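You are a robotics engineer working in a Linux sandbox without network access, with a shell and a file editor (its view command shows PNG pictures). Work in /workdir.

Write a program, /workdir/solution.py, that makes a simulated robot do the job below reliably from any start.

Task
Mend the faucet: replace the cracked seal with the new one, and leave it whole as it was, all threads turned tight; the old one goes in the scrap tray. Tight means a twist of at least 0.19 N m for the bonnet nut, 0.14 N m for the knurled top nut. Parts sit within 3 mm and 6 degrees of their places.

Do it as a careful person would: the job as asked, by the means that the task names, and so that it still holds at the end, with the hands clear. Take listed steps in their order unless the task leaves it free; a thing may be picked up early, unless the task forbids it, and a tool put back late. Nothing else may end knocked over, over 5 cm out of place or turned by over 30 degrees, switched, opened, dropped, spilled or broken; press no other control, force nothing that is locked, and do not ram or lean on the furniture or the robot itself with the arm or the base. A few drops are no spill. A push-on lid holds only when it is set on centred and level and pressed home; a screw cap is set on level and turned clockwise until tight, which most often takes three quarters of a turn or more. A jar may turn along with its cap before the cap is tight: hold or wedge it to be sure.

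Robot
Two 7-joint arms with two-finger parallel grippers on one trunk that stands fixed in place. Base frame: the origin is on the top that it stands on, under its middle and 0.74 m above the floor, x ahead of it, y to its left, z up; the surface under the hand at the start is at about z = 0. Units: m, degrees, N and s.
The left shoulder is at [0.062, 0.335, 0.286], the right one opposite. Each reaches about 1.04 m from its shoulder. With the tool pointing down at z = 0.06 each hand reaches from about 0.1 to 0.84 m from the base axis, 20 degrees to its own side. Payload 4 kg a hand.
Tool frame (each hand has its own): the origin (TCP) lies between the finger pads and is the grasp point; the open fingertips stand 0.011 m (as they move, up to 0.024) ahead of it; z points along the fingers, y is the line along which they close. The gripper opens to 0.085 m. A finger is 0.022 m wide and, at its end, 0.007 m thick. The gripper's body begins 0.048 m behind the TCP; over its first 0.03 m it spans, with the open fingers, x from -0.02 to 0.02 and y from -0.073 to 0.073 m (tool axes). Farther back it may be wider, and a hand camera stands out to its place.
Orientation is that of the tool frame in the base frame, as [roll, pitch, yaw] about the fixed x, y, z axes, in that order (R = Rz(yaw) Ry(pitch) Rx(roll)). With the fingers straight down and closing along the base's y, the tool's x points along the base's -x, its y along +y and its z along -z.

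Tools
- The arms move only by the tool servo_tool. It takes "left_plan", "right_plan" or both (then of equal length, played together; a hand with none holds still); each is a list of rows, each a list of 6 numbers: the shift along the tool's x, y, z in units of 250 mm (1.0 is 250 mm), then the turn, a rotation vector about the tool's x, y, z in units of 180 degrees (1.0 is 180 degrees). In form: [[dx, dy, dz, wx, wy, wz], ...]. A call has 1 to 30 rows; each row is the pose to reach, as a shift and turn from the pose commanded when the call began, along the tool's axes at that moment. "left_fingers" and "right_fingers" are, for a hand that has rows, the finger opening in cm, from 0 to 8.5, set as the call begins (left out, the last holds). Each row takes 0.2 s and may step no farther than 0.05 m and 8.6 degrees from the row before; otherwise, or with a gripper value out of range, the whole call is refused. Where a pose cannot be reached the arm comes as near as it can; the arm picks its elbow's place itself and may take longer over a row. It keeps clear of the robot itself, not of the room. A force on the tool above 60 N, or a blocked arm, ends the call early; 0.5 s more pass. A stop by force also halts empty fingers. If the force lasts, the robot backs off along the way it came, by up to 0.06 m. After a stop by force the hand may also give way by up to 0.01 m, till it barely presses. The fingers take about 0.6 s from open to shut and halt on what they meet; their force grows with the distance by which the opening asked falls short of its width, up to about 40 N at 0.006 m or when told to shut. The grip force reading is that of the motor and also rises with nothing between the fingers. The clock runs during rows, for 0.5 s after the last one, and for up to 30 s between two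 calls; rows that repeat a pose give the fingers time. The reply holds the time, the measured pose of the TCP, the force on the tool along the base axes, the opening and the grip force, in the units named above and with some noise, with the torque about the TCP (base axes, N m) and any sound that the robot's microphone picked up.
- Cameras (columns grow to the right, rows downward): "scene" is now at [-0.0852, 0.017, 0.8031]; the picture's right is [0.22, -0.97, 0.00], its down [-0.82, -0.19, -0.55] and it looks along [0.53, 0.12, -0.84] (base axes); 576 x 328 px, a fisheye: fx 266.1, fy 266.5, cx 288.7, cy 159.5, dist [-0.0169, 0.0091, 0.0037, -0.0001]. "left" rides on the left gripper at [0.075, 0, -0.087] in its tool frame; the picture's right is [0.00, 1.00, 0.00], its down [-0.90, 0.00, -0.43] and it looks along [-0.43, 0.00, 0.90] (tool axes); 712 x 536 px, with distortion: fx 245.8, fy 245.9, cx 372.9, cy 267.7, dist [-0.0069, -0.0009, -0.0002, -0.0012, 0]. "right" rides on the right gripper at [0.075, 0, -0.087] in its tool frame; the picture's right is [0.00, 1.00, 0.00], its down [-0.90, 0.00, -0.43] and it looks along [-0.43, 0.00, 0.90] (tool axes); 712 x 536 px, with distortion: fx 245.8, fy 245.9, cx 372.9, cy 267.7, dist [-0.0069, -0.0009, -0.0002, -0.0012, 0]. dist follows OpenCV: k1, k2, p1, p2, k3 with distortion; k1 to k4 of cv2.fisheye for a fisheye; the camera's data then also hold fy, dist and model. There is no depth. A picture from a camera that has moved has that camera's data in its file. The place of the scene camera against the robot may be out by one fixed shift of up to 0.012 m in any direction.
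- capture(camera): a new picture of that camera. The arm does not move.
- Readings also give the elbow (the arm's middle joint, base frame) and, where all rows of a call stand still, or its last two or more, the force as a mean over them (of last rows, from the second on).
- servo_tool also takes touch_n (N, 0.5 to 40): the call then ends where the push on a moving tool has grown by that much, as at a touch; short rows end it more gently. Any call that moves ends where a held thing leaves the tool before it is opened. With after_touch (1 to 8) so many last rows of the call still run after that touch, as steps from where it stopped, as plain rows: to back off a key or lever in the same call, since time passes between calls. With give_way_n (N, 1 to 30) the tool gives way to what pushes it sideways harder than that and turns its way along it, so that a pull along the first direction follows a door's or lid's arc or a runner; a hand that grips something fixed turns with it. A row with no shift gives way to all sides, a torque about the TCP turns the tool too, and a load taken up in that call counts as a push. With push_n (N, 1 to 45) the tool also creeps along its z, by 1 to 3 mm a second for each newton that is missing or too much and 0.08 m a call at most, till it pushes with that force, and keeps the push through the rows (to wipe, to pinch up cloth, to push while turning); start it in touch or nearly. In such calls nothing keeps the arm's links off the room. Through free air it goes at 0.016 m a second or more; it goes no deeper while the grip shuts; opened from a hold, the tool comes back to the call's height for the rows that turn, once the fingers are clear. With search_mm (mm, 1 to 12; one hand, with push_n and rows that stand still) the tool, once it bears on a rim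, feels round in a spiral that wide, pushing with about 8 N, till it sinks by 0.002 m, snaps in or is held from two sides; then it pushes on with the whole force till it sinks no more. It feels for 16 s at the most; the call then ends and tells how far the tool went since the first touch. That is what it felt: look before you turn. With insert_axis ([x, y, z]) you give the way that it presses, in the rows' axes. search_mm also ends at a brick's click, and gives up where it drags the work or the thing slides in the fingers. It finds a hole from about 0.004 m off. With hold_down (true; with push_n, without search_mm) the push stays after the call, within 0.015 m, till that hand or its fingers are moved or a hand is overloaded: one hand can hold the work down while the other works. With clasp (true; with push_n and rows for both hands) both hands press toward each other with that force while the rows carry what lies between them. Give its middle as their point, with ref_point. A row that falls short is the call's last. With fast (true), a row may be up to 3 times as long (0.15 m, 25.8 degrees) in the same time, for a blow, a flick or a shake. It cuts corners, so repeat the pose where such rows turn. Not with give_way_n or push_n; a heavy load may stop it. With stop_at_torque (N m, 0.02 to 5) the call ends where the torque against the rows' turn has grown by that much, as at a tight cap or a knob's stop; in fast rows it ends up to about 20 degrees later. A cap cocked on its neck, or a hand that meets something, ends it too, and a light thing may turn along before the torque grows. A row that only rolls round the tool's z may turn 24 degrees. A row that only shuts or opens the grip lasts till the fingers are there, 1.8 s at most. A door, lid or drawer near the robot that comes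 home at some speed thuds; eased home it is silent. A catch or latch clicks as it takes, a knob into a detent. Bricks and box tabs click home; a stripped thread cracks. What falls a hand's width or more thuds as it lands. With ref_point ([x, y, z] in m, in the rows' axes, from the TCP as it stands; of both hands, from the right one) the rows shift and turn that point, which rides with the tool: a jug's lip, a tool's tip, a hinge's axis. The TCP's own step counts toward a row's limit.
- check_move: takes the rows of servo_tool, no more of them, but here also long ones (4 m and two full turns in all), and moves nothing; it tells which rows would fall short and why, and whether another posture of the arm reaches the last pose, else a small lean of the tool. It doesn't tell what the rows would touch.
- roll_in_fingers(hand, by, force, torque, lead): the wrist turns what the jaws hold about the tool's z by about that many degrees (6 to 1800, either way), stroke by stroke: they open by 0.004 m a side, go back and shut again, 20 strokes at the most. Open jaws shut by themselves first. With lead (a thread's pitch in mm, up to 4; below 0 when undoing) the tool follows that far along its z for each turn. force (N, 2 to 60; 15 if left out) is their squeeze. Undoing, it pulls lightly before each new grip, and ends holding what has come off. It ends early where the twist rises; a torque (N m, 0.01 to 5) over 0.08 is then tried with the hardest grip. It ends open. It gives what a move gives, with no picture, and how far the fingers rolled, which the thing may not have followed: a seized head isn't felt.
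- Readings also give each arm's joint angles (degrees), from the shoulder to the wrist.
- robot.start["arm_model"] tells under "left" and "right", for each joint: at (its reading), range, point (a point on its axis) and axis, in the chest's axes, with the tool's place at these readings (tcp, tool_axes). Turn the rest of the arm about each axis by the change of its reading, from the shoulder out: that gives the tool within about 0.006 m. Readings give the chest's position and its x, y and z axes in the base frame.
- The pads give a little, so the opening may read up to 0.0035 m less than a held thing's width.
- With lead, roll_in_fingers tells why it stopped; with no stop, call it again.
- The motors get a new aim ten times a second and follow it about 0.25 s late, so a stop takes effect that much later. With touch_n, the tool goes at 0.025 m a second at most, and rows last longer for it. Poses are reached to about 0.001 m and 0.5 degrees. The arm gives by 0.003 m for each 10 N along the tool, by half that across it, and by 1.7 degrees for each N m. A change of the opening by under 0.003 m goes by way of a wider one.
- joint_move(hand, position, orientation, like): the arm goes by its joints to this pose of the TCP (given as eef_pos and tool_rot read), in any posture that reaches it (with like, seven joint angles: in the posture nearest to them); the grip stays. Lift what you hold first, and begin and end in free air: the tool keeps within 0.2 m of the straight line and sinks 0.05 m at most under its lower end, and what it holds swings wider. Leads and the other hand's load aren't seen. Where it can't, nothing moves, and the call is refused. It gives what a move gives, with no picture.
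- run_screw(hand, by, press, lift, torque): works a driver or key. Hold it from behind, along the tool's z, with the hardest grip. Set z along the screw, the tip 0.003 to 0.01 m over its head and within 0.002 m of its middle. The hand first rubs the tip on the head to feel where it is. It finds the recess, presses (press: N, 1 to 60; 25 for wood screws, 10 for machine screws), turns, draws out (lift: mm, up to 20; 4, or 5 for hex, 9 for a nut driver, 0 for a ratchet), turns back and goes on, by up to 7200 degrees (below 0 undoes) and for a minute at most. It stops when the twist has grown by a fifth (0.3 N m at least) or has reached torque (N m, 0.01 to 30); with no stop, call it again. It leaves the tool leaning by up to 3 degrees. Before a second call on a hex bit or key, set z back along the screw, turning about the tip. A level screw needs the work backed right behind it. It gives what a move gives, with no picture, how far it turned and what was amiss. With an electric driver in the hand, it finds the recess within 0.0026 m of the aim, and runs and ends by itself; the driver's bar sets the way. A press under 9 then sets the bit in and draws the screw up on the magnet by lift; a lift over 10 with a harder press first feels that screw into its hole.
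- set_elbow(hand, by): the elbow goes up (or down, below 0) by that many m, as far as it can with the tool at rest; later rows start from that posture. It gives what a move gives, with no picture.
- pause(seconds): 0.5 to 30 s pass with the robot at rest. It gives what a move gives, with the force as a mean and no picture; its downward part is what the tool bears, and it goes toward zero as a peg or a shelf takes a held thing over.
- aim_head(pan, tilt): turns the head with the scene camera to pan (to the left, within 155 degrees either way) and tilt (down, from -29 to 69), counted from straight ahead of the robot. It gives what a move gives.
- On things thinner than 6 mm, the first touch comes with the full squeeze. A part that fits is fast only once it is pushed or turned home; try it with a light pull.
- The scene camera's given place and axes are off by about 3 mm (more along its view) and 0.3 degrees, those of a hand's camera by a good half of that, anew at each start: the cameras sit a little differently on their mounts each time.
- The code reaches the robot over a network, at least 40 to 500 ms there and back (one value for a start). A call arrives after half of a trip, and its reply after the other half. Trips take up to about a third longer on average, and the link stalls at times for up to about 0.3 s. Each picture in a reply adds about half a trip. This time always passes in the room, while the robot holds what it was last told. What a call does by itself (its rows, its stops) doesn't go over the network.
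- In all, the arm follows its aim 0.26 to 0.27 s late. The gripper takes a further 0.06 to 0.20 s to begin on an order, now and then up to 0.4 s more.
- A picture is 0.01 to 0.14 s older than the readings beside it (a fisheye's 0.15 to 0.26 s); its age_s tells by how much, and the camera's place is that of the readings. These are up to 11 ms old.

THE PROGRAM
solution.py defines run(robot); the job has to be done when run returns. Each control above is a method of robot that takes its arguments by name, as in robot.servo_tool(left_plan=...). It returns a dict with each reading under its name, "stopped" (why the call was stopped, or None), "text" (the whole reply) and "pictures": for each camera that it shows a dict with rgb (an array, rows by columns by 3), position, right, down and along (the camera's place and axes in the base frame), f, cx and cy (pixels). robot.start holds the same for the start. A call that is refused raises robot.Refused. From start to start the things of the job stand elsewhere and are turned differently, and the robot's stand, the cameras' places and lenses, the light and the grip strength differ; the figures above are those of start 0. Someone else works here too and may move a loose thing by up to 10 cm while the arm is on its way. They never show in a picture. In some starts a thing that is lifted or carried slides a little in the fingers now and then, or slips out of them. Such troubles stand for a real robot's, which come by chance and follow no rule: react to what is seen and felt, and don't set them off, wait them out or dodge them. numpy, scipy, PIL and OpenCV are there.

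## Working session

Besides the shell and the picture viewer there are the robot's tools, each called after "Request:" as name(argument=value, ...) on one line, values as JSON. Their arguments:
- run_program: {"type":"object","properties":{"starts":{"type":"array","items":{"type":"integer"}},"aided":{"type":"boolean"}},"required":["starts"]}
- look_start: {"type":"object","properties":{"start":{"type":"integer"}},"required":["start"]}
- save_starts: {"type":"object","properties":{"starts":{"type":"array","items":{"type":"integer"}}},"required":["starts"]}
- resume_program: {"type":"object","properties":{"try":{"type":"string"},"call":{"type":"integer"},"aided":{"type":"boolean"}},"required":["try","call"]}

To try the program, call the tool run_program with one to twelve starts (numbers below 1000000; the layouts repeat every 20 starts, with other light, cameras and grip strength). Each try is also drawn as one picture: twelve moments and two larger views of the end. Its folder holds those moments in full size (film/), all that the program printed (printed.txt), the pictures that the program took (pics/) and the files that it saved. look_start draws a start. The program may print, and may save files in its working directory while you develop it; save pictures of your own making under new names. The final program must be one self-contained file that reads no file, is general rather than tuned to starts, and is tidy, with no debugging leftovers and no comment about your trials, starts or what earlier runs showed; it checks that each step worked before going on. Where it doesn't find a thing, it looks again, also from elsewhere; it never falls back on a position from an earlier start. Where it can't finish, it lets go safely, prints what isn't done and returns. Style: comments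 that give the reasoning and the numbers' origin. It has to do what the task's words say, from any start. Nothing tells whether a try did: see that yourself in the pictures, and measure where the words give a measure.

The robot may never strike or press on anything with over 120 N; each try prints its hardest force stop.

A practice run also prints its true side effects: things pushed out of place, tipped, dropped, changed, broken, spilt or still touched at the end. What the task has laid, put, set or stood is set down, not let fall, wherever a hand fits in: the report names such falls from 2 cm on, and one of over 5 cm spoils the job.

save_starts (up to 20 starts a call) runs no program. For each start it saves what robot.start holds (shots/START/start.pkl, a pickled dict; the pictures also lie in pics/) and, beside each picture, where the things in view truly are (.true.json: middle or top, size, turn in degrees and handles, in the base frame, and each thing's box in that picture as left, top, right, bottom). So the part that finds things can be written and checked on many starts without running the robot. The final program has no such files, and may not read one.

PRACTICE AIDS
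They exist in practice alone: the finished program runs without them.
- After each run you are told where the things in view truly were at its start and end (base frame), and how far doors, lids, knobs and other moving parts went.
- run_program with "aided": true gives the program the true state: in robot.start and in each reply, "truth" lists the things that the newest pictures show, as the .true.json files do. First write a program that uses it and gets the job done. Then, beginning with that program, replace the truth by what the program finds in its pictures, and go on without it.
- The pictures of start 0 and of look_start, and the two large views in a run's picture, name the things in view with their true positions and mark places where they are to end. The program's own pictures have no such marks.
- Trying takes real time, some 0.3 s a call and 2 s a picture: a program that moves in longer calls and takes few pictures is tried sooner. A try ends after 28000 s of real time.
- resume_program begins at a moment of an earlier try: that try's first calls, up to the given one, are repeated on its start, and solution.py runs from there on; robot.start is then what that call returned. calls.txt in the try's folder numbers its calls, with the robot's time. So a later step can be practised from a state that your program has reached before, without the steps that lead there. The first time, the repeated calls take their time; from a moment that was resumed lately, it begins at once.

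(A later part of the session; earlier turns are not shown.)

```bash
cd /workdir; cat src/c_bench.py src/d_eyes.py
```

```text
# ---------------------------------------------------------------- the faucet and its parts
# The measures come from the hand camera's pictures and from touch.

LEAN = 38.0          # of the hand at a low part: lets the palm pass the stem, and keeps the camera off the table
MOST_LEAN = 77.0     # any more, and the wrist comes too close to the table
THREAD_TURNS = 6     # both nuts
POST = [(0.03, 0.009), (0.019, 0.075), (0.012, 0.083), (0.005, 0.128)]  # (radius, top): flange, body, cartridge, stem
BOARD = Shape("wood", block(220, 90, 6))
BOARD_MIDDLE, BOARD_TOP = -0.04, 0.006   # counted from the post along the spout
TABS = (-0.161, 0.081)                   # that hold the board down
PEG, PEG_TOP = -0.11, 0.039
TRAY = Shape("yellow", block(118, 98, 26))
TRAY_INSIDE, TRAY_TOP, TRAY_FLOOR = np.array([0.055, 0.045]), 0.026, 0.004
HANDLE_GRIP = np.array([0.04, 0.0, 0.009])      # from the lever's foot to its handle, which is 12 mm square
TUBE = [(24, 17), (36, 20), (47, 24), (59, 29.5), (84, 44), (112, 60), (124, 64), (137, 61), (146, 51), (148, 39), (149, 30)]
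TUBE_GRIP = np.array([0.052, 0.0, 0.026])       # from the spout's foot to the tube, near its centre of mass
TUBE_SLOPE = 24.0
SPOUT_PARKED = (-85, -75, -95, -60, 85, 95, 60) # its turn on the peg, best first: clear of post, tray and the leaning hand
SAG_ON_POST, SAG_ON_PEG = 2.0, 17.5             # its weight tips it as far as the play allows
FOOT_ON_PEG = np.array([-0.0033, 0.0, 0.0128])  # from the peg's place, as it hangs there


@dataclass(eq=False)
class Grasp:
    """Where the hand stands in a part's own frame, and how far it opens to get there."""
    pose: tuple
    opening: float
    width: float


@dataclass(eq=False)
class Hold(Grasp):
    """A grasp as it has turned out; its opening is enough to let go."""
    part: "Part"
    kind: Grasp


@dataclass(eq=False)
class Part:
    """A part of the faucet. Its frame has the origin at its foot, the middle of its underside, and z along its hole."""
    name: str
    shape: Shape
    width: float              # between the pads
    height: float
    seat: float               # height of the foot when it sits on the faucet
    entry: float              # height of the foot where its hole has to find a close fit
    bite: float = 0.002       # how far above the foot the pads end
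    tilt: float = 0.0         # of the hand, which has to lean where the post would meet its palm
    turn: float = None        # where its x points on the faucet, counted from the spout; None if it is round
    rests: tuple = ((0, 0),)  # the ways in which it can lie, upright first, as turns about its x and y
    touch: float = 6.0        # N with which it is pushed on; more would shift it in the fingers
    pitch: float = 0.0        # of its thread
    least_twist: float = 0.0  # N m that the task asks for
    on_post: bool = True
    pose: tuple = None        # while it is loose and its place is known
    lost_at: np.ndarray = None
    fell: bool = False        # since it was last set down
    missed: tuple = ()        # plans with which the fingers did not get it

    def lose(self, near, fell=False):
        self.on_post, self.pose, self.lost_at = False, None, at_height(near, 0)
        self.fell |= fell

    def rest_turns(self):
        return np.array([rot_y(y) @ rot_x(x) for x, y in self.rests])

    def standing(self, spot, turn):
        """Its pose when it is turned this way and its lowest point is level with `spot`."""
        return spot - UP * (self.shape.points @ turn[2]).min(), turn

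    def rim_grasp(self, yaw, tilt):
        """The pads' lowest corner lies on the part's axis, just above its foot."""
        R = pointing(yaw, tilt)
        lowest = [0.011 * np.sign(tilt), 0, tip_ahead(self.width)]
        return Grasp((self.bite * UP - R @ lowest, R), self.width + 0.016, self.width)

    def tube_grasp(self, yaw, tilt, roll=0):
        """The pads end 18 mm past the tube's middle. A rolled hand opens less, for its lower finger's sake."""
        R = expm(roll * rot_y(-TUBE_SLOPE)[:, 0]) @ pointing(yaw, tilt)
        return Grasp((TUBE_GRIP - R[:, 2] * (tip_ahead(self.width) - 0.018), R), self.width + (0.01 if roll else 0.02), self.width)

    @cached_property
    def work_grasps(self):
        """Those with which it can be taken off the post and put on, best first."""
        if self.name == "spout":
            # Best, the hand leans over the tube. Close to the shoulder the arm cannot fold that far.
            return [self.tube_grasp(0, -25), self.tube_grasp(180, -10), self.tube_grasp(180, 0)]
        return [self.rim_grasp(yaw, self.tilt) for yaw in ((0,) if self.turn is None else (180, 0))]

    @cached_property
    def other_grasps(self):
        """Those that serve to move or turn it when it lies badly."""
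        if self.name == "spout":
            rolls = [0] + [side * roll for roll in (25, 45, 55, 65, 80, 100, 120, 140, 160) for side in (1, -1)]
            stances = ((0, 0), (0, -25), (0, 20), (0, -40), (180, -10), (180, -35))
            return [self.tube_grasp(yaw, tilt, roll) for roll in rolls for yaw, tilt in stances]
        yaws = (0,) if self.turn is None else (180, 0)
        upright = [self.rim_grasp(yaw, tilt) for tilt in (0, -25, LEAN, -45, -55) for yaw in yaws]
        if len(self.rests) == 1:
            return upright
        # Upside down, the hand leans as far as it can, since it can only right the part by leaning the other way.
        middle = self.height / 2 * UP
        ways = [(middle, rot_x(180), self.width, tilt) for tilt in (45, LEAN, -60, -45, -25, 0)]
        if self.name == "lever":
            ways += [(middle, rot_x(side), self.height, tilt) for tilt in (0, -25, 25, -45) for side in (90, -90)]
            # Gripped askew, the square handle turns between the pads, or stays at up to 17 mm.
            sides = sorted(range(0, 360, 30), key=lambda side: side % 90 > 0)
            ways += [(HANDLE_GRIP, rot_x(side), 0.0135, tilt) for side in sides for tilt in (0, -25, -45)]
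        else:
            ways += [(middle, rot_y(way * angle), self.width, 0) for angle in (70, 90, 110) for way in (1, -1)]
            ways += [(middle, rot_x(side), self.height, 0) for side in (90, -90)]
        over = []
        for (point, turn, width, tilt), yaw in itertools.product(ways, yaws):
            over.append(Grasp(compose((point - turn @ middle, turn), self.rim_grasp(yaw, tilt).pose), width + 0.018, width))
        return sorted(upright + over, key=lambda grasp: not self.can_right(grasp))

    def righted(self, grasp):
        """The turn nearest to upright in which this grasp can bring it to within 8 mm of the table."""
        back, hand = -grasp.pose[1][:, 2], placed(hand_points(grasp.width + 0.009, grasp.width), grasp.pose)
        upright = self.rest_turns()[0]
        hinge = unit(np.cross(upright @ (back + 0.001 * grasp.pose[1][:, 0]), UP))  # if any would do, the one that raises the camera
        turns = [expm(tip * hinge) @ upright for tip in range(0, 181, 3)]
        return next((turn for turn in turns if slant(turn @ back) < MOST_LEAN
                     and (hand @ turn[2]).min() > (self.shape.points @ turn[2]).min() - 0.008), turns[-1])

    def can_right(self, grasp):
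        """Let go at less than 80 degrees, it falls upright or onto its side. A handle or tube must not be stood on its end."""
        turn = self.righted(grasp)
        return slant(turn[:, 2]) < 80 and (self.turn is None or abs(turn[2, 0]) < 0.5)


def make_parts():
    """In the order in which they come off. A deep hole is drawn as a short bevel, since its wall is mostly hidden."""
    any_way = ((0, 0), (0, 90), (0, 180))
    nut = Shape("dark", lathe([(2.5, 0.8), (3.5, 0), (11.8, 0), (11.8, 17), (0, 17)]), marks=[bore(-1, 0, 7.5), bore(1, 17, 7.5, False)])
    # The lever has a square hole, and a red and blue tag on top of its handle.
    tag = [Mark(side, (63, 0, z), corners((0.044, 0.05), [0], [z / 1000]), side > 0) for side, z in ((1, 15), (-1, 4))]
    lever = Shape("light", lathe([(0, 0), (14.5, 0), (14.5, 15), (12.5, 17), (0, 17)]), block(60, 11, 10) + [0.044, 0, 0.0045],
                  marks=tag + [bore(1, 17, 9.5), bore(-1, 0, 9.5)])
    dome = Shape("light", lathe([(17, 0.8), (18, 0), (23.5, 0), (23.5, 10), (18.5, 17), (8, 17), (7, 16.2)]), marks=[bore(1, 17, 13)])
    bonnet = Shape("yellow", lathe([(18, 0.8), (19, 0), (25, 0), (25, 20), (16.5, 20), (16.5, 28), (8, 28), (7, 27.2)]), marks=[bore(1, 28, 12)])
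    spout = Shape("light", sleeve(24, 18.7, 34), pipe(TUBE, 9.3))
    parts = [
        Part("top nut", nut, 0.024, 0.017, 0.120, 0.128, 0.0023, rests=any_way, touch=4, pitch=0.001, least_twist=0.14),
        Part("lever", lever, 0.023, 0.017, 0.103, 0.115, turn=90, rests=((0, 0), (90, 0), (-90, 0), (180, 0))),
        Part("dome", dome, 0.048, 0.017, 0.086, 0.093, rests=any_way),
        Part("bonnet nut", bonnet, 0.05, 0.028, 0.0645, 0.076, 0.004, rests=any_way, touch=4, pitch=0.0015, least_twist=0.19),
        Part("glide ring", Shape("light", sleeve(23.5, 18.5, 11)), 0.047, 0.011, 0.053, 0.075, 0.003, LEAN),
        Part("spout", spout, 0.0187, 0.034, 0.019, 0.075, turn=0, rests=((0, 13), (90, 5), (-90, 5), (180, -14.5)), touch=3.5),
        Part("cracked seal", Shape("dark", sleeve(24, 18.5, 10)), 0.048, 0.010, 0.009, 0.075, tilt=LEAN),
        Part("new seal", Shape("red", sleeve(24, 18.5, 10)), 0.048, 0.010, 0.009, 0.075, tilt=LEAN, on_post=False),
    ]
    return {part.name: part for part in parts}


# ---------------------------------------------------------------- the table
# Obstacles are upright cylinders: rows of (x, y, radius, height).

PILLAR = 0.003  # radius of those that stand for the points of a part
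ROBOT = np.array([(0, 0, 0.07, 1), (0.06, 0.33, 0.07, 1), (0.06, -0.33, 0.07, 1)])  # its trunk and the arms' feet


def posts(a, b, radius, height):
    n = int(np.linalg.norm(b - a) / max(radius, 0.008)) + 2
    return np.array([(*p[:2], radius, height) for p in np.linspace(a, b, n)])


def pillars(points):
    return np.insert(points[::3], 2, PILLAR, axis=1)


def clearance(points, obstacles, most=0.03, under=False):
    """The least gap between these points and the obstacles, up to `most`: beside them, above them or, if allowed, under a part."""
    low, high = points.min(0) - most, points.max(0) + most
    o = obstacles[((obstacles[:, :2] + obstacles[:, 2:3] > low[:2]) & (obstacles[:, :2] - obstacles[:, 2:3] < high[:2])).all(1)]
    points = points[points[:, 2] < o[:, 3].max(initial=0) + most].astype(np.float32)
    o = o.astype(np.float32)
    beside = np.hypot(points[:, None, 0] - o[:, 0], points[:, None, 1] - o[:, 1]) - o[:, 2]
    above = points[:, None, 2] - o[:, 3]
    if under:
        above = np.where(np.isclose(o[:, 2], PILLAR), abs(above) - PILLAR, above)
    gaps = np.maximum(beside, above).min(1, initial=most)
    return float(gaps.min(initial=most) - 0.0003 * (gaps < 0).sum())  # thin pillars: only their number tells a graze from a hit


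class Bench:
    """What is known of the table and the things on it."""

    def __init__(self):
        self.parts = make_parts()
        self.axis = self.heading = None   # the faucet's post, and where the spout points
        self.tray = None                  # its pose
        self.outline = None               # of the table top
        self.others = ROBOT               # obstacles that are no part of the job
        self.shunned = []                 # spots that turned out not to be free

    def place(self, ahead, aside=0.0, z=0.0):
        """A point counted from the post: ahead along the spout, aside along the lever."""
        return self.axis + rot_z(self.heading) @ [ahead, aside, z]

    def seat(self, part):
        sag = SAG_ON_POST if part.name == "spout" else 0
        return self.place(0, 0, part.seat), rot_z(self.heading + (part.turn or 0)) @ rot_y(sag)

    def on_peg(self, heading):
        return self.place(PEG) + rot_z(heading) @ FOOT_ON_PEG, rot_z(heading) @ rot_y(SAG_ON_PEG)

    def in_tray(self, points, margin=0.0):
        return (abs(placed(points, inverse(self.tray))[..., :2]) < TRAY_INSIDE + margin).all(-1)

    def on_board(self, points, margin=0.0):
        local = (points - self.place(BOARD_MIDDLE)) @ rot_z(self.heading)
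        return (abs(local[..., :2]) < BOARD.points[:, :2].max(0) + margin).all(-1)

    def floor(self, points, margin=0.0):
        return np.where(self.on_board(points, margin), BOARD_TOP, TRAY_FLOOR * self.in_tray(points))

    def from_edge(self, points):
        """How far these points lie within the table's outline."""
        sides = unit(np.roll(self.outline, -1, 0) - self.outline)
        offsets = points[..., None, :2] - self.outline
        return (sides[:, 0] * offsets[..., 1] - sides[:, 1] * offsets[..., 0]).min(-1)

    def is_open(self, points, margin=0.0):
        """Whether these points are on the table and off all that is no part of the job."""
        good = self.from_edge(points) > margin
        for x, y, radius, _ in self.others:
            good &= np.hypot(points[..., 0] - x, points[..., 1] - y) > radius + margin
        return good

    def bodies(self, without=None):
        """The parts whose place is known, each with its pose."""
        return [(part, self.seat(part) if part.on_post else part.pose)
                for part in self.parts.values() if part is not without and (part.on_post or part.pose)]

    def outlines(self, without=None, with_post=True):
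        """Known things that hide a part in a picture, or could be taken for it."""
        found = [placed(points, pose) for part, pose in self.bodies(without) if with_post or not part.on_post for points in part.shape.slices]
        found += [placed(block(26, 26, 6).reshape(-1, 3), (self.place(x), rot_z(self.heading))) for x in TABS]
        if without and without.shape.look == TRAY.look:
            found.append(placed(TRAY.points, self.tray))
        found += [self.axis + lathe([(1000 * r, 0), (1000 * r, 1000 * top)]).reshape(-1, 3) for r, top in POST[0 if with_post else -1:]]
        return found + [corners((x - r, x + r), (y - r, y + r), (0, min(top, 0.27))) for x, y, r, top in self.others]

    def obstacles(self, without=None, foot=None):
        """All that the hand has to keep off, less the part it is after and what that part, with its foot there, sits on."""
        at_post, at_peg = (foot is not None and apart(foot, self.place(x)) < 0.015 for x in (0, PEG))
        found = [self.others, [(*self.place(x)[:2], 0.014, 0.006) for x in TABS]]
        found.append([(*self.axis[:2], *level) for level in POST[-1 if at_post else 0:]])
        if not at_peg:
            found.append([(*self.place(PEG)[:2], 0.014, PEG_TOP)])
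        for part, pose in self.bodies(without):
            points = placed(part.shape.points, pose)
            found.append(pillars(points[apart(points, self.axis) > 0.03] if part.on_post and at_post else points))
        rim = placed(np.array([(1, 1, 0), (1, -1, 0), (-1, -1, 0), (-1, 1, 0)]) * [*TRAY_INSIDE + 0.002, 0], self.tray)
        found += [posts(a, b, 0.004, TRAY_TOP) for a, b in zip(rim, np.roll(rim, 1, 0))]
        return np.vstack(found)

    def can_lean(self, part, pose):
        """Whether the part could lean like this: clear of the floor, and against something. The spout props itself."""
        points = placed(part.shape.points, pose)
        floor = self.floor(points)
        propped = part.name == "spout" or np.ptp(floor) > 0 or clearance(points, self.obstacles(part)) < 0.004
        return propped and (points[:, 2] - floor).min() > -0.004

    def taken(self, part):
        """Where this part must not be stood: on other things, or where the spout and the leaning hand need room."""
        spout, seal = self.parts["spout"], self.parts["new seal"]
        found = [self.obstacles(part), [(*self.tray[0][:2], 0.08, 1)], posts(self.axis, self.place(0, -0.14), 0.04, 1)]
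        found += [posts(self.place(TABS[0], aside), self.place(TABS[1], aside), 0.016, 1) for aside in (-0.03, 0.03)]
        if part is not spout:
            found += [pillars(placed(spout.shape.points, pose)) for pose in (self.seat(spout), self.on_peg(self.heading + SPOUT_PARKED[0]))]
        found += [[(*spot[:2], 0.03, 1)] for spot in self.shunned]
        if seal.pose and part is not seal:
            found.append([(*seal.pose[0][:2], 0.045, 1)])
        return np.vstack(found) * [1, 1, 1, 0] + [0, 0, 0, 1]

    def has_room(self, points, taken):
        return clearance(points[::4], taken) > 0.02 and self.from_edge(points).min() > 0.04

    def is_put_by(self, part):
        """Whether a loose part is out of the way: on a free spot, or on the peg."""
        if part.name == "spout" and apart(part.pose[0], self.place(PEG)) < 0.01:
            return True
        return self.has_room(placed(part.shape.points, part.pose), self.taken(part))

    def free_spots(self, part, shoulder):
        """Places on the table with room round them, nearest to the faucet first."""
        spots = grid(self.axis, 0.36, 0.015).reshape(-1, 3)
        taken = self.taken(part)
        gap = np.min([apart(spots, thing) - thing[2] for thing in taken], 0)
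        from_others = np.min([apart(spots, thing) - thing[2] for thing in self.others], 0)
        inside = self.from_edge(spots)
        good = (gap > part.width / 2 + 0.028) & (inside > 0.07)
        cost = apart(spots, self.axis) + np.maximum(0, 0.13 - inside) + 2 * np.maximum(0, 0.16 - from_others)
        cost += 3 * np.maximum(0, abs(apart(spots, shoulder) - 0.47) - 0.12)  # where the hand can lean any way
        return spots[good][np.argsort(cost[good])]


# ---------------------------------------------------------------- finding things

SEEN = 0.5    # a shape in its true place scores 0.55 to 1.3
# How widely a fit first searches, along and about the base's axes.
LYING = np.array([0.004, 0.004, 0, 0, 0, 10])
CAUGHT = np.array([0.001, 0.001, 0.002, 0, 0, 3])
ANY_WAY = np.array([0.005, 0.005, 0.005, 12, 12, 12])
WIDE = (6, 6, 4, 4, 2.5, 2.5, 1.5, 1.5, 1, 1, 1, 1)  # spans in pixels, for a search that may start far off


class Eyes:
    """Takes pictures, and enters what they show in the bench."""

    def __init__(self, robot, arm, bench):
        self.robot, self.arm, self.bench = robot, arm, bench
        self.mount_error = np.zeros(3)  # of the hand's camera, in its own axes
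        self.random = np.random.default_rng(0)

    def look(self):
        """The hand camera's picture, without the hand."""
        arm = self.arm
        shot = self.robot.capture(camera=arm.side)["pictures"][arm.side]
        hand = [placed(points, (arm.pos, arm.rot)) for points in hand_outlines(arm.width)]
        picture = Picture(shot, grid(at_height(arm.pos, 0), 0.25, 0.005), hand)
        picture.position += self.mount_error @ picture.axes
        return picture

    def spots(self, pictures, look, near, reach, top):
        """Points over the open table, up to `top`, on whose look the pictures agree."""
        cells = grid(near, reach, 0.004)
        points = (cells[self.bench.is_open(cells)] + np.arange(0.004, top, 0.007)[:, None, None] * UP).reshape(-1, 3)
        votes = sum(p.shows(points) * np.where(p.at(p.looks[look], points) > 0.4, 1, -1) for p in pictures)
        return points[votes >= min(2, votes.max(initial=0))] if len(points) else near[None]

    def guesses(self, shape, spots, turns=np.eye(3)[None], count=2500):
        """Poses on the table, turned one of these ways and then about the vertical, that put some point of the shape on a spot."""
        lowest, chosen = (turns[:, 2] @ shape.points.T).min(1), self.random.integers(len(turns), size=8 * count)
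        turns = expm(np.outer(self.random.uniform(0, 360, len(chosen)), UP)) @ turns[chosen]
        feet = self.random.choice(spots, len(chosen)) - np.einsum("nij,nj->ni", turns, self.random.choice(shape.points, len(chosen)))
        closest = np.argsort(abs(feet[:, 2] + lowest[chosen]))[:count]
        feet[:, 2] = -lowest[chosen]
        return feet[closest], turns[closest]

    # ------------------------------------------------------------ the room

    def overview(self, pan):
        """The head's picture, from which the table's outline is taken: the largest stretch of its colour."""
        self.arm.note(self.robot.aim_head(pan=pan, tilt=64))
        ahead = rot_z(pan)[:, 0]
        scene = Picture(self.robot.capture(camera="scene")["pictures"]["scene"], grid(0.35 * ahead, 0.3, 0.01))
        cells = grid(0.5 * ahead, 0.75, 0.006)
        labels, count = ndimage.label(ndimage.binary_opening(scene.shows_bare(cells), iterations=3))
        if not count:
            raise Mishap("the head's picture shows no table")
        table = cells[labels == np.bincount(labels[labels > 0]).argmax()]
        self.bench.outline = cv2.convexHull(table[:, :2].astype(np.float32))[:, 0]
        return scene

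    def find_board(self, pictures, near, reach):
        score, pose = BOARD.fit(pictures, self.guesses(BOARD, self.spots(pictures, BOARD.look, near, reach, BOARD_TOP), count=5000), LYING)
        if score < SEEN:
            raise Mishap("the faucet's board is not in the picture")
        return pose

    def place_faucet(self, pictures, board):
        """The board is the same both ways round; the spout tells at which end the post stands."""
        bench, spout = self.bench, self.bench.parts["spout"]

        def try_heading(heading):
            bench.heading, bench.axis = heading, at_height(board[0], 0) - BOARD_MIDDLE * rot_z(heading)[:, 0]
            return spout.shape.fit(pictures, bench.seat(spout), np.array([0.002, 0.002, 0.002, 0, 0, 2]), (4, 2.5, 1.5))[0]
        try_heading(max((bearing(board[1][:, 0]) + turn for turn in (0, 180)), key=try_heading))

    def calibrate(self, pictures, board):
        """The board's true pose, from views all round. The camera's mounting error turns with the hand,
        so it cancels in their mean, and is what remains in each."""
        fits = [BOARD.fit([p], board, np.array([0.003, 0.003, 0.002, 0, 0, 1]))[1] for p in pictures]
        middle = at_height(np.mean([foot for foot, _ in fits], 0), 0)
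        self.mount_error = np.mean([p.axes @ (middle - foot) for p, (foot, _) in zip(pictures, fits)], 0)
        for picture in pictures:
            picture.position += self.mount_error @ picture.axes
        return middle, rot_z(bearing(sum(turn[:, 0] for _, turn in fits)))

    def find_tray(self, pictures, near, reach):
        """Says whether it is seen. The bonnet nut and the post are yellow too, so they are left out."""
        pictures = [p.without(self.bench.outlines(self.bench.parts["cracked seal"])) for p in pictures]
        spots = self.spots(pictures, TRAY.look, near, reach, TRAY_TOP)
        starts = [self.guesses(TRAY, spots, count=5000)] + [self.bench.tray] * bool(self.bench.tray)
        score, pose = max((TRAY.fit(pictures, poses, LYING) for poses in starts), key=lambda fit: fit[0])
        if score > SEEN:
            self.bench.tray = pose
        return score > SEEN

    def map_others(self, pictures):
        """Where no picture shows the bare table, and nothing of the job explains that, something else stands.
        Its height is not measured: it is taken to rise as steeply as a folded card stands, to 0.27 m."""
        bench = self.bench
        cells = grid(at_height(bench.outline.mean(0), 0), 0.75, 0.012)
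        covered = ~np.any([p.shows_bare(cells) for p in pictures], 0) & (bench.from_edge(cells) > 0.012)
        covered &= ~bench.on_board(cells, 0.03) & ~bench.in_tray(cells, 0.03)
        covered = ndimage.binary_opening(covered, np.ones((4, 4)))  # wider than a seal's rim or the spout's tube
        heights = np.minimum(0.27, 0.02 + 2 * 0.012 * ndimage.distance_transform_edt(covered))
        bench.others = np.vstack([ROBOT, np.c_[cells[covered][:, :2], np.full(covered.sum(), 0.012), heights[covered]]])

    # ------------------------------------------------------------ loose parts

    def fits(self, part, pictures, ways, spread, askew):
        """The best fit for each of these sets of poses, and the best leaning one, from near these and from `askew`.
        That has more freedom to fit by chance, so it has to score clearly higher."""
        fits = [part.shape.fit(pictures, poses, spread) for poses in ways]
        feet, turns = (np.repeat(each, 400, 0) for each in zip(*[pose for _, pose in fits]))
        leaning = expm(self.random.normal(0, 15, (len(feet), 3))) @ turns
        feet = feet + (turns - leaning) @ part.shape.middle + self.random.normal(0, 0.003, feet.shape)
        score, pose = part.shape.fit(pictures, (np.vstack([feet, askew[0]]), np.vstack([leaning, askew[1]])), ANY_WAY, WIDE)
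        return fits + [(score - 0.06, pose)] * all(pose[1][2] @ turn[2] < np.cos(np.radians(6)) for _, (_, turn) in fits)

    def find(self, part, pictures, near, reach):
        """(score, pose) of a part that may lie or lean anywhere near, or may have fallen onto the post or the peg."""
        bench, shape = self.bench, part.shape
        off_post = [p.without(bench.outlines(part)) for p in pictures]
        spots = self.spots(off_post, shape.look, near, reach, 0.015 + np.ptp(shape.points, axis=0).max())
        ways = [self.guesses(shape, spots, turn[None]) for turn in part.rest_turns()]
        askew = self.guesses(shape, spots, Rotation.random(2000, self.random).as_matrix(), 5000)
        for feet, turns in ways + [askew]:
            feet[:, 2] += bench.floor(feet + turns @ shape.middle)
        fits = self.fits(part, off_post, ways, LYING, askew)
        fits = fits[:len(ways)] + [fit for fit in fits[len(ways):] if bench.can_lean(part, fit[1])]
        headings = [0] if part.turn is None else range(0, 360, 5)
        caught = [[(bench.place(0, 0, z), rot_z(heading)) for z in np.arange(part.seat, POST[-1][1], 0.003) for heading in headings]]
        if part.name == "spout":
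            caught.append([bench.on_peg(heading) for heading in headings])
        for poses in caught:
            lowest, poses = poses[0][0], tuple(map(np.array, zip(*poses)))
            if part.lost_at is not None and max(apart(part.lost_at, lowest), apart(near, lowest)) < 0.14:
                on_post = [p.without(bench.outlines(part, with_post=False)) for p in pictures]
                for score, (foot, turn) in self.fits(part, on_post, [poses], CAUGHT, poses):
                    if foot[2] > lowest[2] - 0.006:
                        fits.append((score, (at_height(foot, max(foot[2], lowest[2])), turn)))

        def discounted(score, pose):
            """A likeness counts for less where the fingers have found it false, above all among the post's many rims."""
            misses = sum(apart(pose[0], plan.pose[0]) < 0.01 and pose[1][2] @ plan.pose[1][2] > 0.85 for plan in part.missed)
            return score - misses * (0.2 if apart(pose[0], bench.axis) < 0.01 else 0.1), pose
        return max(itertools.starmap(discounted, fits), key=lambda fit: fit[0])

    def confirm(self, part):
        """Looks whether the part still lies where it was, and gives the shift that leads to its true place."""
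        picture = self.look().without(self.bench.outlines(part))
        spread = np.array([0.003, 0.003, 0, 0, 0, 0 if part.turn is None else 2])
        score, pose = part.shape.fit([picture], part.pose, spread, (4, 2.5, 1.5, 1.5, 1, 1, 1))
        off = apart(pose[0], part.pose[0])
        if score < 0.7 * SEEN or off > 0.008:  # a single view, in which the fingers hide much, scores lower
            raise Mishap("it is not where it was")
        if off < 0.0025:
            # Picture and memory agree, and each is good to a millimetre, so their mean is better than either.
            pose = (pose[0] + part.pose[0]) / 2, part.pose[1] @ expm(logm(part.pose[1].T @ pose[1]) / 2)
        return compose(pose, inverse(part.pose))

    def slide(self, part, pose):
        """How far below this pose a held part hangs."""
        drops = np.arange(-0.006, 0.02, 0.0005)
        feet, turns = pose[0] - np.outer(drops, UP), np.array([pose[1]] * len(drops))
        return drops[part.shape.scores([self.look()], feet, turns, 2.5).argmax()]

    def is_bare(self, points, hidden):
        """Whether the table is free under these points."""
        picture, ground = self.look().without([hidden]), points * [1, 1, 0]
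        ground = np.vstack([ground, (ground + ground.mean(0)) / 2])
        return np.mean(picture.shows(ground) & ~picture.shows_bare(ground)) < 0.15
```

```bash
cd /workdir; cat src/e_hand.py
```

```text
# ---------------------------------------------------------------- picking up and setting down

IDLE = np.array([0.33, -0.33, 0.42])  # where the right hand waits
PATIENCE = 3000    # s; with nothing amiss the job takes 900
ROOMY = 0.002      # the least gap at which the hand is sure to pass
APPROACH = 0.032   # the last stretch to a grasp goes by touch; it is as long as the tallest part is high


def hole_search(step, count):
    """Offsets (along the pads, across them) to try for a hole; the pads leave more doubt along them."""
    points = [step * np.array([i + j % 2 / 2, 0.86 * j, 0]) for i in range(-5, 6) for j in range(-2, 3)]
    return sorted(points, key=lambda p: np.hypot(p[0], 2.5 * p[1]))[:count]


def turns_near(angle):
    return [angle + turn for turn in sorted(range(-165, 181, 15), key=abs)]


def alike(part, pose, yaw):
    """The poses that come to the same: a round part can be counted as turned any way, best toward `yaw`."""
    if part.turn is not None:
        return [pose]
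    return [(pose[0], pose[1] @ rot_z(angle)) for angle in turns_near(yaw - bearing(pose[1][:, 0]))]


@dataclass
class Plan:
    """A part's pose, the hand's pose for a grasp on it, from where the hand comes, and its gap to the obstacles."""
    pose: tuple
    grasp: Grasp
    hand: tuple
    approach: np.ndarray
    gap: float


class Handler:
    """Finds, picks up, carries and sets down the parts."""

    def __init__(self, robot):
        self.arm, self.bench = Arm(robot, "left"), Bench()
        self.eyes = Eyes(robot, self.arm, self.bench)
        self.just_found = None

    # ------------------------------------------------------------ planning

    def stance(self, part, pose, grasp, obstacles, under=False):
        """The plan for this grasp, with the hand drawn back as far as the floor needs; None if that fails.
        An open hand may give up 40 % of the part's height; a held part may be let go 14 mm above its place.
        With `under` the leaning hand comes from the side, to get under the spout's tube."""
        p, R = compose(pose, grasp.pose)
        if not 30 * under <= slant(-R[:, 2]) <= MOST_LEAN or not self.arm.spans(p, R):
            return None
        if any(apart(p, plan.hand[0]) < 0.015 and np.linalg.norm(logm(R.T @ plan.hand[1])) < 20 for plan in part.missed):
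            return None
        out, leeway = (UP, 0.014) if grasp is self.arm.hold else (way_out(R), min(0.01, 0.4 * part.height))
        points = placed(hand_points(grasp.opening, grasp.width), (p, R))
        back = max(0, (self.bench.floor(points, 0.002) + 0.0015 - points[:, 2]).max()) / out[2]
        if back > leeway or under and abs(R[2, 1]) > 0.2:
            return None
        approach = 0.01 * UP - 0.06 * unit(at_height(R[:, 2], 0)) if under else APPROACH * out
        way = np.vstack([points + out * back + approach * t for t in ((0, 0.25, 0.5, 0.75) if under else [0])])
        gap = min(clearance(way, obstacles, 0.012, under), clearance(points + approach, obstacles, 0.012))
        return Plan(pose, grasp, (p + out * back, R), approach, gap - back / 2)

    def choose(self, part, poses, grasps, least_gap=ROOMY, under=False):
        """A plan with the first of the grasps that has room and reach at one of the poses, or None.
        Room counts first, then level pads, then the poses' order."""
        obstacles = self.bench.obstacles(part, poses[0][0])
        for grasp in grasps:
            plans = filter(None, (self.stance(part, pose, grasp, obstacles, under) for pose in poses))
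            for plan in sorted(plans, key=lambda plan: (-round(plan.gap, 3), round(abs(plan.hand[1][2, 1]), 1)))[:4]:
                if plan.gap >= least_gap and self.arm.reaches(*plan.hand):
                    return plan
        return None

    def has_stance(self, part, pose, grasps):
        obstacles = self.bench.obstacles(part, pose[0])
        return any(plan.gap > 0.005 for plan in filter(None, (self.stance(part, pose, grasp, obstacles) for grasp in grasps)))

    def serving(self, part, poses, grasps):
        """Those of the grasps with which the part can be brought to one of the poses."""
        return [grasp for grasp in grasps if self.choose(part, poses, [grasp], -0.002)]

    # ------------------------------------------------------------ moving about

    def held_pose(self):
        return compose((self.arm.pos, self.arm.rot), inverse(self.arm.hold.pose))

    def held_height(self):
        return self.held_pose()[0][2]

    def bring(self, foot, turn, step=0.045, **options):
        """Moves the held part straight to this pose."""
        return self.arm.move(*compose((foot, turn), self.arm.hold.pose), step, **options)

    def hop(self, p, R, **options):
        """Goes up and across to the pose over this one, as high as the hand and its load need on the way."""
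        arm, points = self.arm, hand_points(0.085, 0)
        if arm.hold:
            points = np.vstack([points, placed(arm.hold.part.shape.points, inverse(arm.hold.pose))])
        goal = at_height(p, max(p[2], CARRY))
        swept = np.vstack([placed(points[::3], pose) for pose in arm.route(goal, R)])
        obstacles = self.bench.obstacles()[len(ROBOT):]  # the arm keeps off the robot by itself
        extra = next((z for z in np.arange(0, 0.16, 0.02) if clearance(swept + z * UP, obstacles) > 0.012), 0.16)
        if extra:
            arm.rise(max(arm.aim[0][2], CARRY) + extra)
        arm.travel(goal + extra * UP, R, **options)

    # ------------------------------------------------------------ looking for a part

    def views(self, p, turn):
        """Three pictures that look down on this point at a slant, past the fingers: a third of a turn apart or,
        where the hand has to lean out, side by side."""
        arm, pictures = self.arm, []
        yaws = [arm.yaw_for(p, winding + turn) for winding in (-120, 0, 120)[::1 if arm.winding() < 0 else -1]]
        stations = [(arm.drawn_in(p - 0.06 * rot_z(yaw)[:, 0]), pointing(yaw)) for yaw in yaws]
        if apart(p, arm.shoulder) > apart(arm.drawn_in(p), arm.shoulder) + 0.03:
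            R = pointing(yaws[1], -40)
            shifts = [(0.11, 0.11, 0), (-0.03, 0, 0), (0.11, -0.11, 0)]
            stations = [(arm.drawn_in(p + rot_z(yaws[1]) @ shift, R[:, 2]), R) for shift in shifts]
        for station in stations:
            with suppress(Mishap):  # a picture from where the arm got to serves as well
                if apart(station[0], IDLE) > 0.25:
                    self.hop(*station, fingers=0.085, rest=2)
            pictures.append(self.eyes.look())
        return pictures

    def locate(self, part):
        """Looks for a part whose place is not known: where it was lost, then from higher up all round.
        What shows is looked at again, close by and from other sides."""
        if part.on_post or part.pose:
            return
        if self.arm.time > PATIENCE:
            raise Trouble("it has taken too long")
        round_about = [(part.lost_at + 0.25 * rot_z(angle)[:, 0], 0.3) for angle in range(0, 360, 90)]
        for centre, height in [(part.lost_at, CARRY), (part.lost_at, 0.3)] + round_about:
            if height > CARRY and not self.bench.is_open(centre, -0.05):
                continue
            pictures = self.views(at_height(centre, height), -30)
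            score, pose = self.eyes.find(part, pictures, centre, 1.3 * height)
            if score > 0.8 * SEEN:
                middle = at_height(placed(part.shape.middle, pose), 0)
                pictures = pictures * (height == CARRY) + self.views(at_height(middle, CARRY), 30)
                score, pose = self.eyes.find(part, pictures, middle, 0.08)
            if score > SEEN:
                part.pose, self.just_found = pose, part
                return
        if not part.missed:
            raise Trouble(f"the {part.name} is nowhere to be seen")
        part.missed = ()
        raise Mishap("it is nowhere but where the fingers have missed it")

    # ------------------------------------------------------------ taking

    def plan_grip(self, part, grasps, yaw):
        """In a tight place the fingers may still get down, as they go by touch; the leaflet's place is known only to 12 mm."""
        poses = alike(part, self.bench.seat(part) if part.on_post else part.pose, yaw)
        for least_gap, under in itertools.product((ROOMY, -0.001, -0.005, -0.02), [False] if part.on_post else [False, True]):
            if plan := self.choose(part, poses, grasps, least_gap, under):
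                return plan
        part.missed = ()
        raise Mishap("the hand has no room at it")

    def grip(self, part, grasps, yaw):
        """Shuts the fingers on a part, with the first of the grasps that has room."""
        self.locate(part)
        arm, just_found, self.just_found = self.arm, self.just_found is part, None
        plan = self.plan_grip(part, grasps, yaw)
        (p, R), approach, care = plan.hand, plan.approach, {} if plan.gap >= ROOMY else {"touch_n": 5}
        self.hop(p + approach, R, fingers=plan.grasp.opening)
        if not (part.on_post or just_found):
            arm.move(p + approach + 0.04 * UP, rest=2, **care)
            p, R = compose(self.eyes.confirm(part), (p, R))
        blocked = arm.move(p + approach, R, rest=2, **care)
        start = arm.aim[0]
        blocked = blocked or arm.move(p, touch_n=5) and np.linalg.norm(arm.pos - p) > 0.003
        if not blocked:
            arm.grip(0)
        if blocked or abs(arm.width - plan.grasp.width) > 0.0035:
            part.missed += (plan,)
            arm.grip(plan.grasp.opening)
            arm.move(start, touch_n=15)
            raise Mishap("the fingers do not get round it")
        # The pads have centred the part between them; along them it stays where it was.
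        in_part = compose(compose(inverse(plan.pose), plan.hand), (R.T @ (arm.pos - p) * [1, 0, 1], np.eye(3)))
        arm.hold = Hold(in_part, min(plan.grasp.opening, arm.width + 0.009), arm.width, part, plan.grasp)
        part.pose, part.missed = None, ()
        if approach[2] < APPROACH / 2:
            arm.move(start, touch_n=15)

    def lift(self):
        """Lifts the held part by touch, till no post or peg guides it any more. A part that only sags is levelled."""
        arm, part = self.arm, self.arm.hold.part
        foot, turn = compose(arm.aim, inverse(arm.hold.pose))
        at_post = apart(foot, self.bench.axis) < 0.02
        height = max(part.entry, foot[2]) + 0.006 if at_post else foot[2] + 0.035
        stopped = self.bring(at_height(foot, height), rot_z(bearing(turn[:, 0])) if slant(turn[:, 2]) < 4 else turn, touch_n=15)
        caught = stopped or self.held_height() < height - 0.004
        part.on_post = caught and at_post
        if caught:
            raise Mishap("it is caught")

    # ------------------------------------------------------------ giving up

    def let_go(self):
        """Opens and draws back; gives the pose in which the part was left."""
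        arm, pose = self.arm, self.held_pose()
        hold, arm.hold = arm.hold, None
        hold.part.fell = False
        arm.grip(hold.opening)
        arm.move(arm.aim[0] - APPROACH * arm.rot[:, 2])
        return pose

    def set_down(self, plan):
        """Lowers the held part until it stands on what is under it, and lets go. One that tips over is looked for later."""
        arm, part, p = self.arm, self.arm.hold.part, plan.hand[0]
        arm.move(p + 0.022 * UP)
        arm.move(p + 0.003 * UP, touch_n=5)
        arm.move(p - 0.004 * UP, step=0.0015, touch_n=3)
        foot, _ = self.let_go()
        part.lose(foot)
        if slant(plan.pose[1][:, 2]) < 1:
            part.pose = at_height(foot, plan.pose[0][2]), plan.pose[1]

    def feel_into(self, centre, turn, inside, touch, offsets):
        """Lowers the held part's foot to `inside`. Where it stands on a rim, it is lifted a little and tried close by."""
        for offset in offsets:
            aim = centre + rot_z(yaw_of(self.arm.rot)) @ offset
            if offset.any():
                self.bring(at_height(aim, self.held_height() + 0.003), turn)
            self.bring(at_height(aim, inside), turn, 0.00025 * touch, touch_n=touch)
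            if self.held_height() < inside + 0.0035:
                return
        raise Mishap("its hole does not find the way")

    def peg_poses(self, spout):
        """The level spout on its peg, at the headings at which it would hang clear of all else and within reach."""
        bench = self.bench
        obstacles = np.vstack([bench.obstacles(spout, bench.place(PEG)), posts(bench.axis, bench.place(0, -0.14), 0.03, 1)])
        headings = [bench.heading + turn for turn in SPOUT_PARKED]
        return [(bench.place(PEG, 0, BOARD_TOP + 0.002), rot_z(heading)) for heading in headings
                if clearance(placed(spout.shape.points, bench.on_peg(heading)), obstacles) > 0.008
                and self.has_stance(spout, bench.on_peg(heading), spout.work_grasps)]

    def hang_on_peg(self, plan):
        arm, spout, (foot, turn) = self.arm, self.arm.hold.part, compose(plan.hand, inverse(self.arm.hold.pose))
        self.hop(*plan.hand)
        self.bring(at_height(foot, PEG_TOP + 0.02), turn, rest=2)
        self.bring(at_height(foot, PEG_TOP + 0.002), turn, touch_n=3)
        self.feel_into(foot, turn, PEG_TOP - 0.01, 3, hole_search(0.005, 9))  # it has 4.7 mm of play
        self.bring(at_height(self.held_pose()[0], foot[2] + 0.001), turn, touch_n=3)
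        self.bring(at_height(self.held_pose()[0], foot[2] - 0.003), turn, 0.001, touch_n=3)
        spout.lose(self.let_go()[0])
        spout.pose = self.bench.on_peg(bearing(turn[:, 0]))

    def park(self, turn, next_grasps):
        """Sets the held part down, turned this way or about the vertical from it,
        on a free spot where the hand can come back to it with one of `next_grasps`."""
        arm, bench, hold, part = self.arm, self.bench, self.arm.hold, self.arm.hold.part
        yaws = turns_near(yaw_of(arm.aim[1]) - yaw_of(turn @ hold.pose[1]))
        taken = bench.taken(part)
        for spot in bench.free_spots(part, arm.shoulder)[:800:4]:
            poses = [part.standing(spot, rot_z(yaw) @ turn) for yaw in yaws]
            poses = [pose for pose in poses if bench.has_room(placed(part.shape.points, pose), taken)]
            if next_grasps and hold.kind not in next_grasps:
                poses = [pose for pose in poses if self.has_stance(part, pose, next_grasps)]
            plan = poses and self.choose(part, poses, [hold], 0.005)
            if not plan:
                continue
            self.hop(*plan.hand)
            if self.eyes.is_bare(placed(part.shape.points, plan.pose), placed(part.shape.points, self.held_pose())):
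                return self.set_down(plan)
            bench.shunned.append(spot)
            return self.park(turn, next_grasps)
        if next_grasps:
            return self.park(turn, [])
        raise Trouble(f"there is no free spot for the {part.name}")

    def stow(self, next_grasps):
        """Puts the held part away as upright as the hand can: the spout on its peg if possible, else on the table.
        One that this grasp cannot right is laid where a better grasp has room."""
        hold, part = self.arm.hold, self.arm.hold.part
        usual, fell = hold.kind in part.work_grasps, part.fell
        pegs = self.peg_poses(part) if part.name == "spout" and usual else []
        if plan := pegs and self.choose(part, pegs, [hold], -0.002):
            self.hang_on_peg(plan)
        elif part.can_right(hold):
            turn = part.righted(hold)
            self.park(turn, next_grasps if turn[2] @ part.rest_turns()[0][2] > np.cos(np.radians(15)) else [])
        else:
            as_it_lay = min(part.rest_turns(), key=lambda turn: turn[2] @ hold.pose[1][:, 2])
            self.park(as_it_lay, list(filter(part.can_right, part.other_grasps)))
        if fell or not usual:
            part.pose = None
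```

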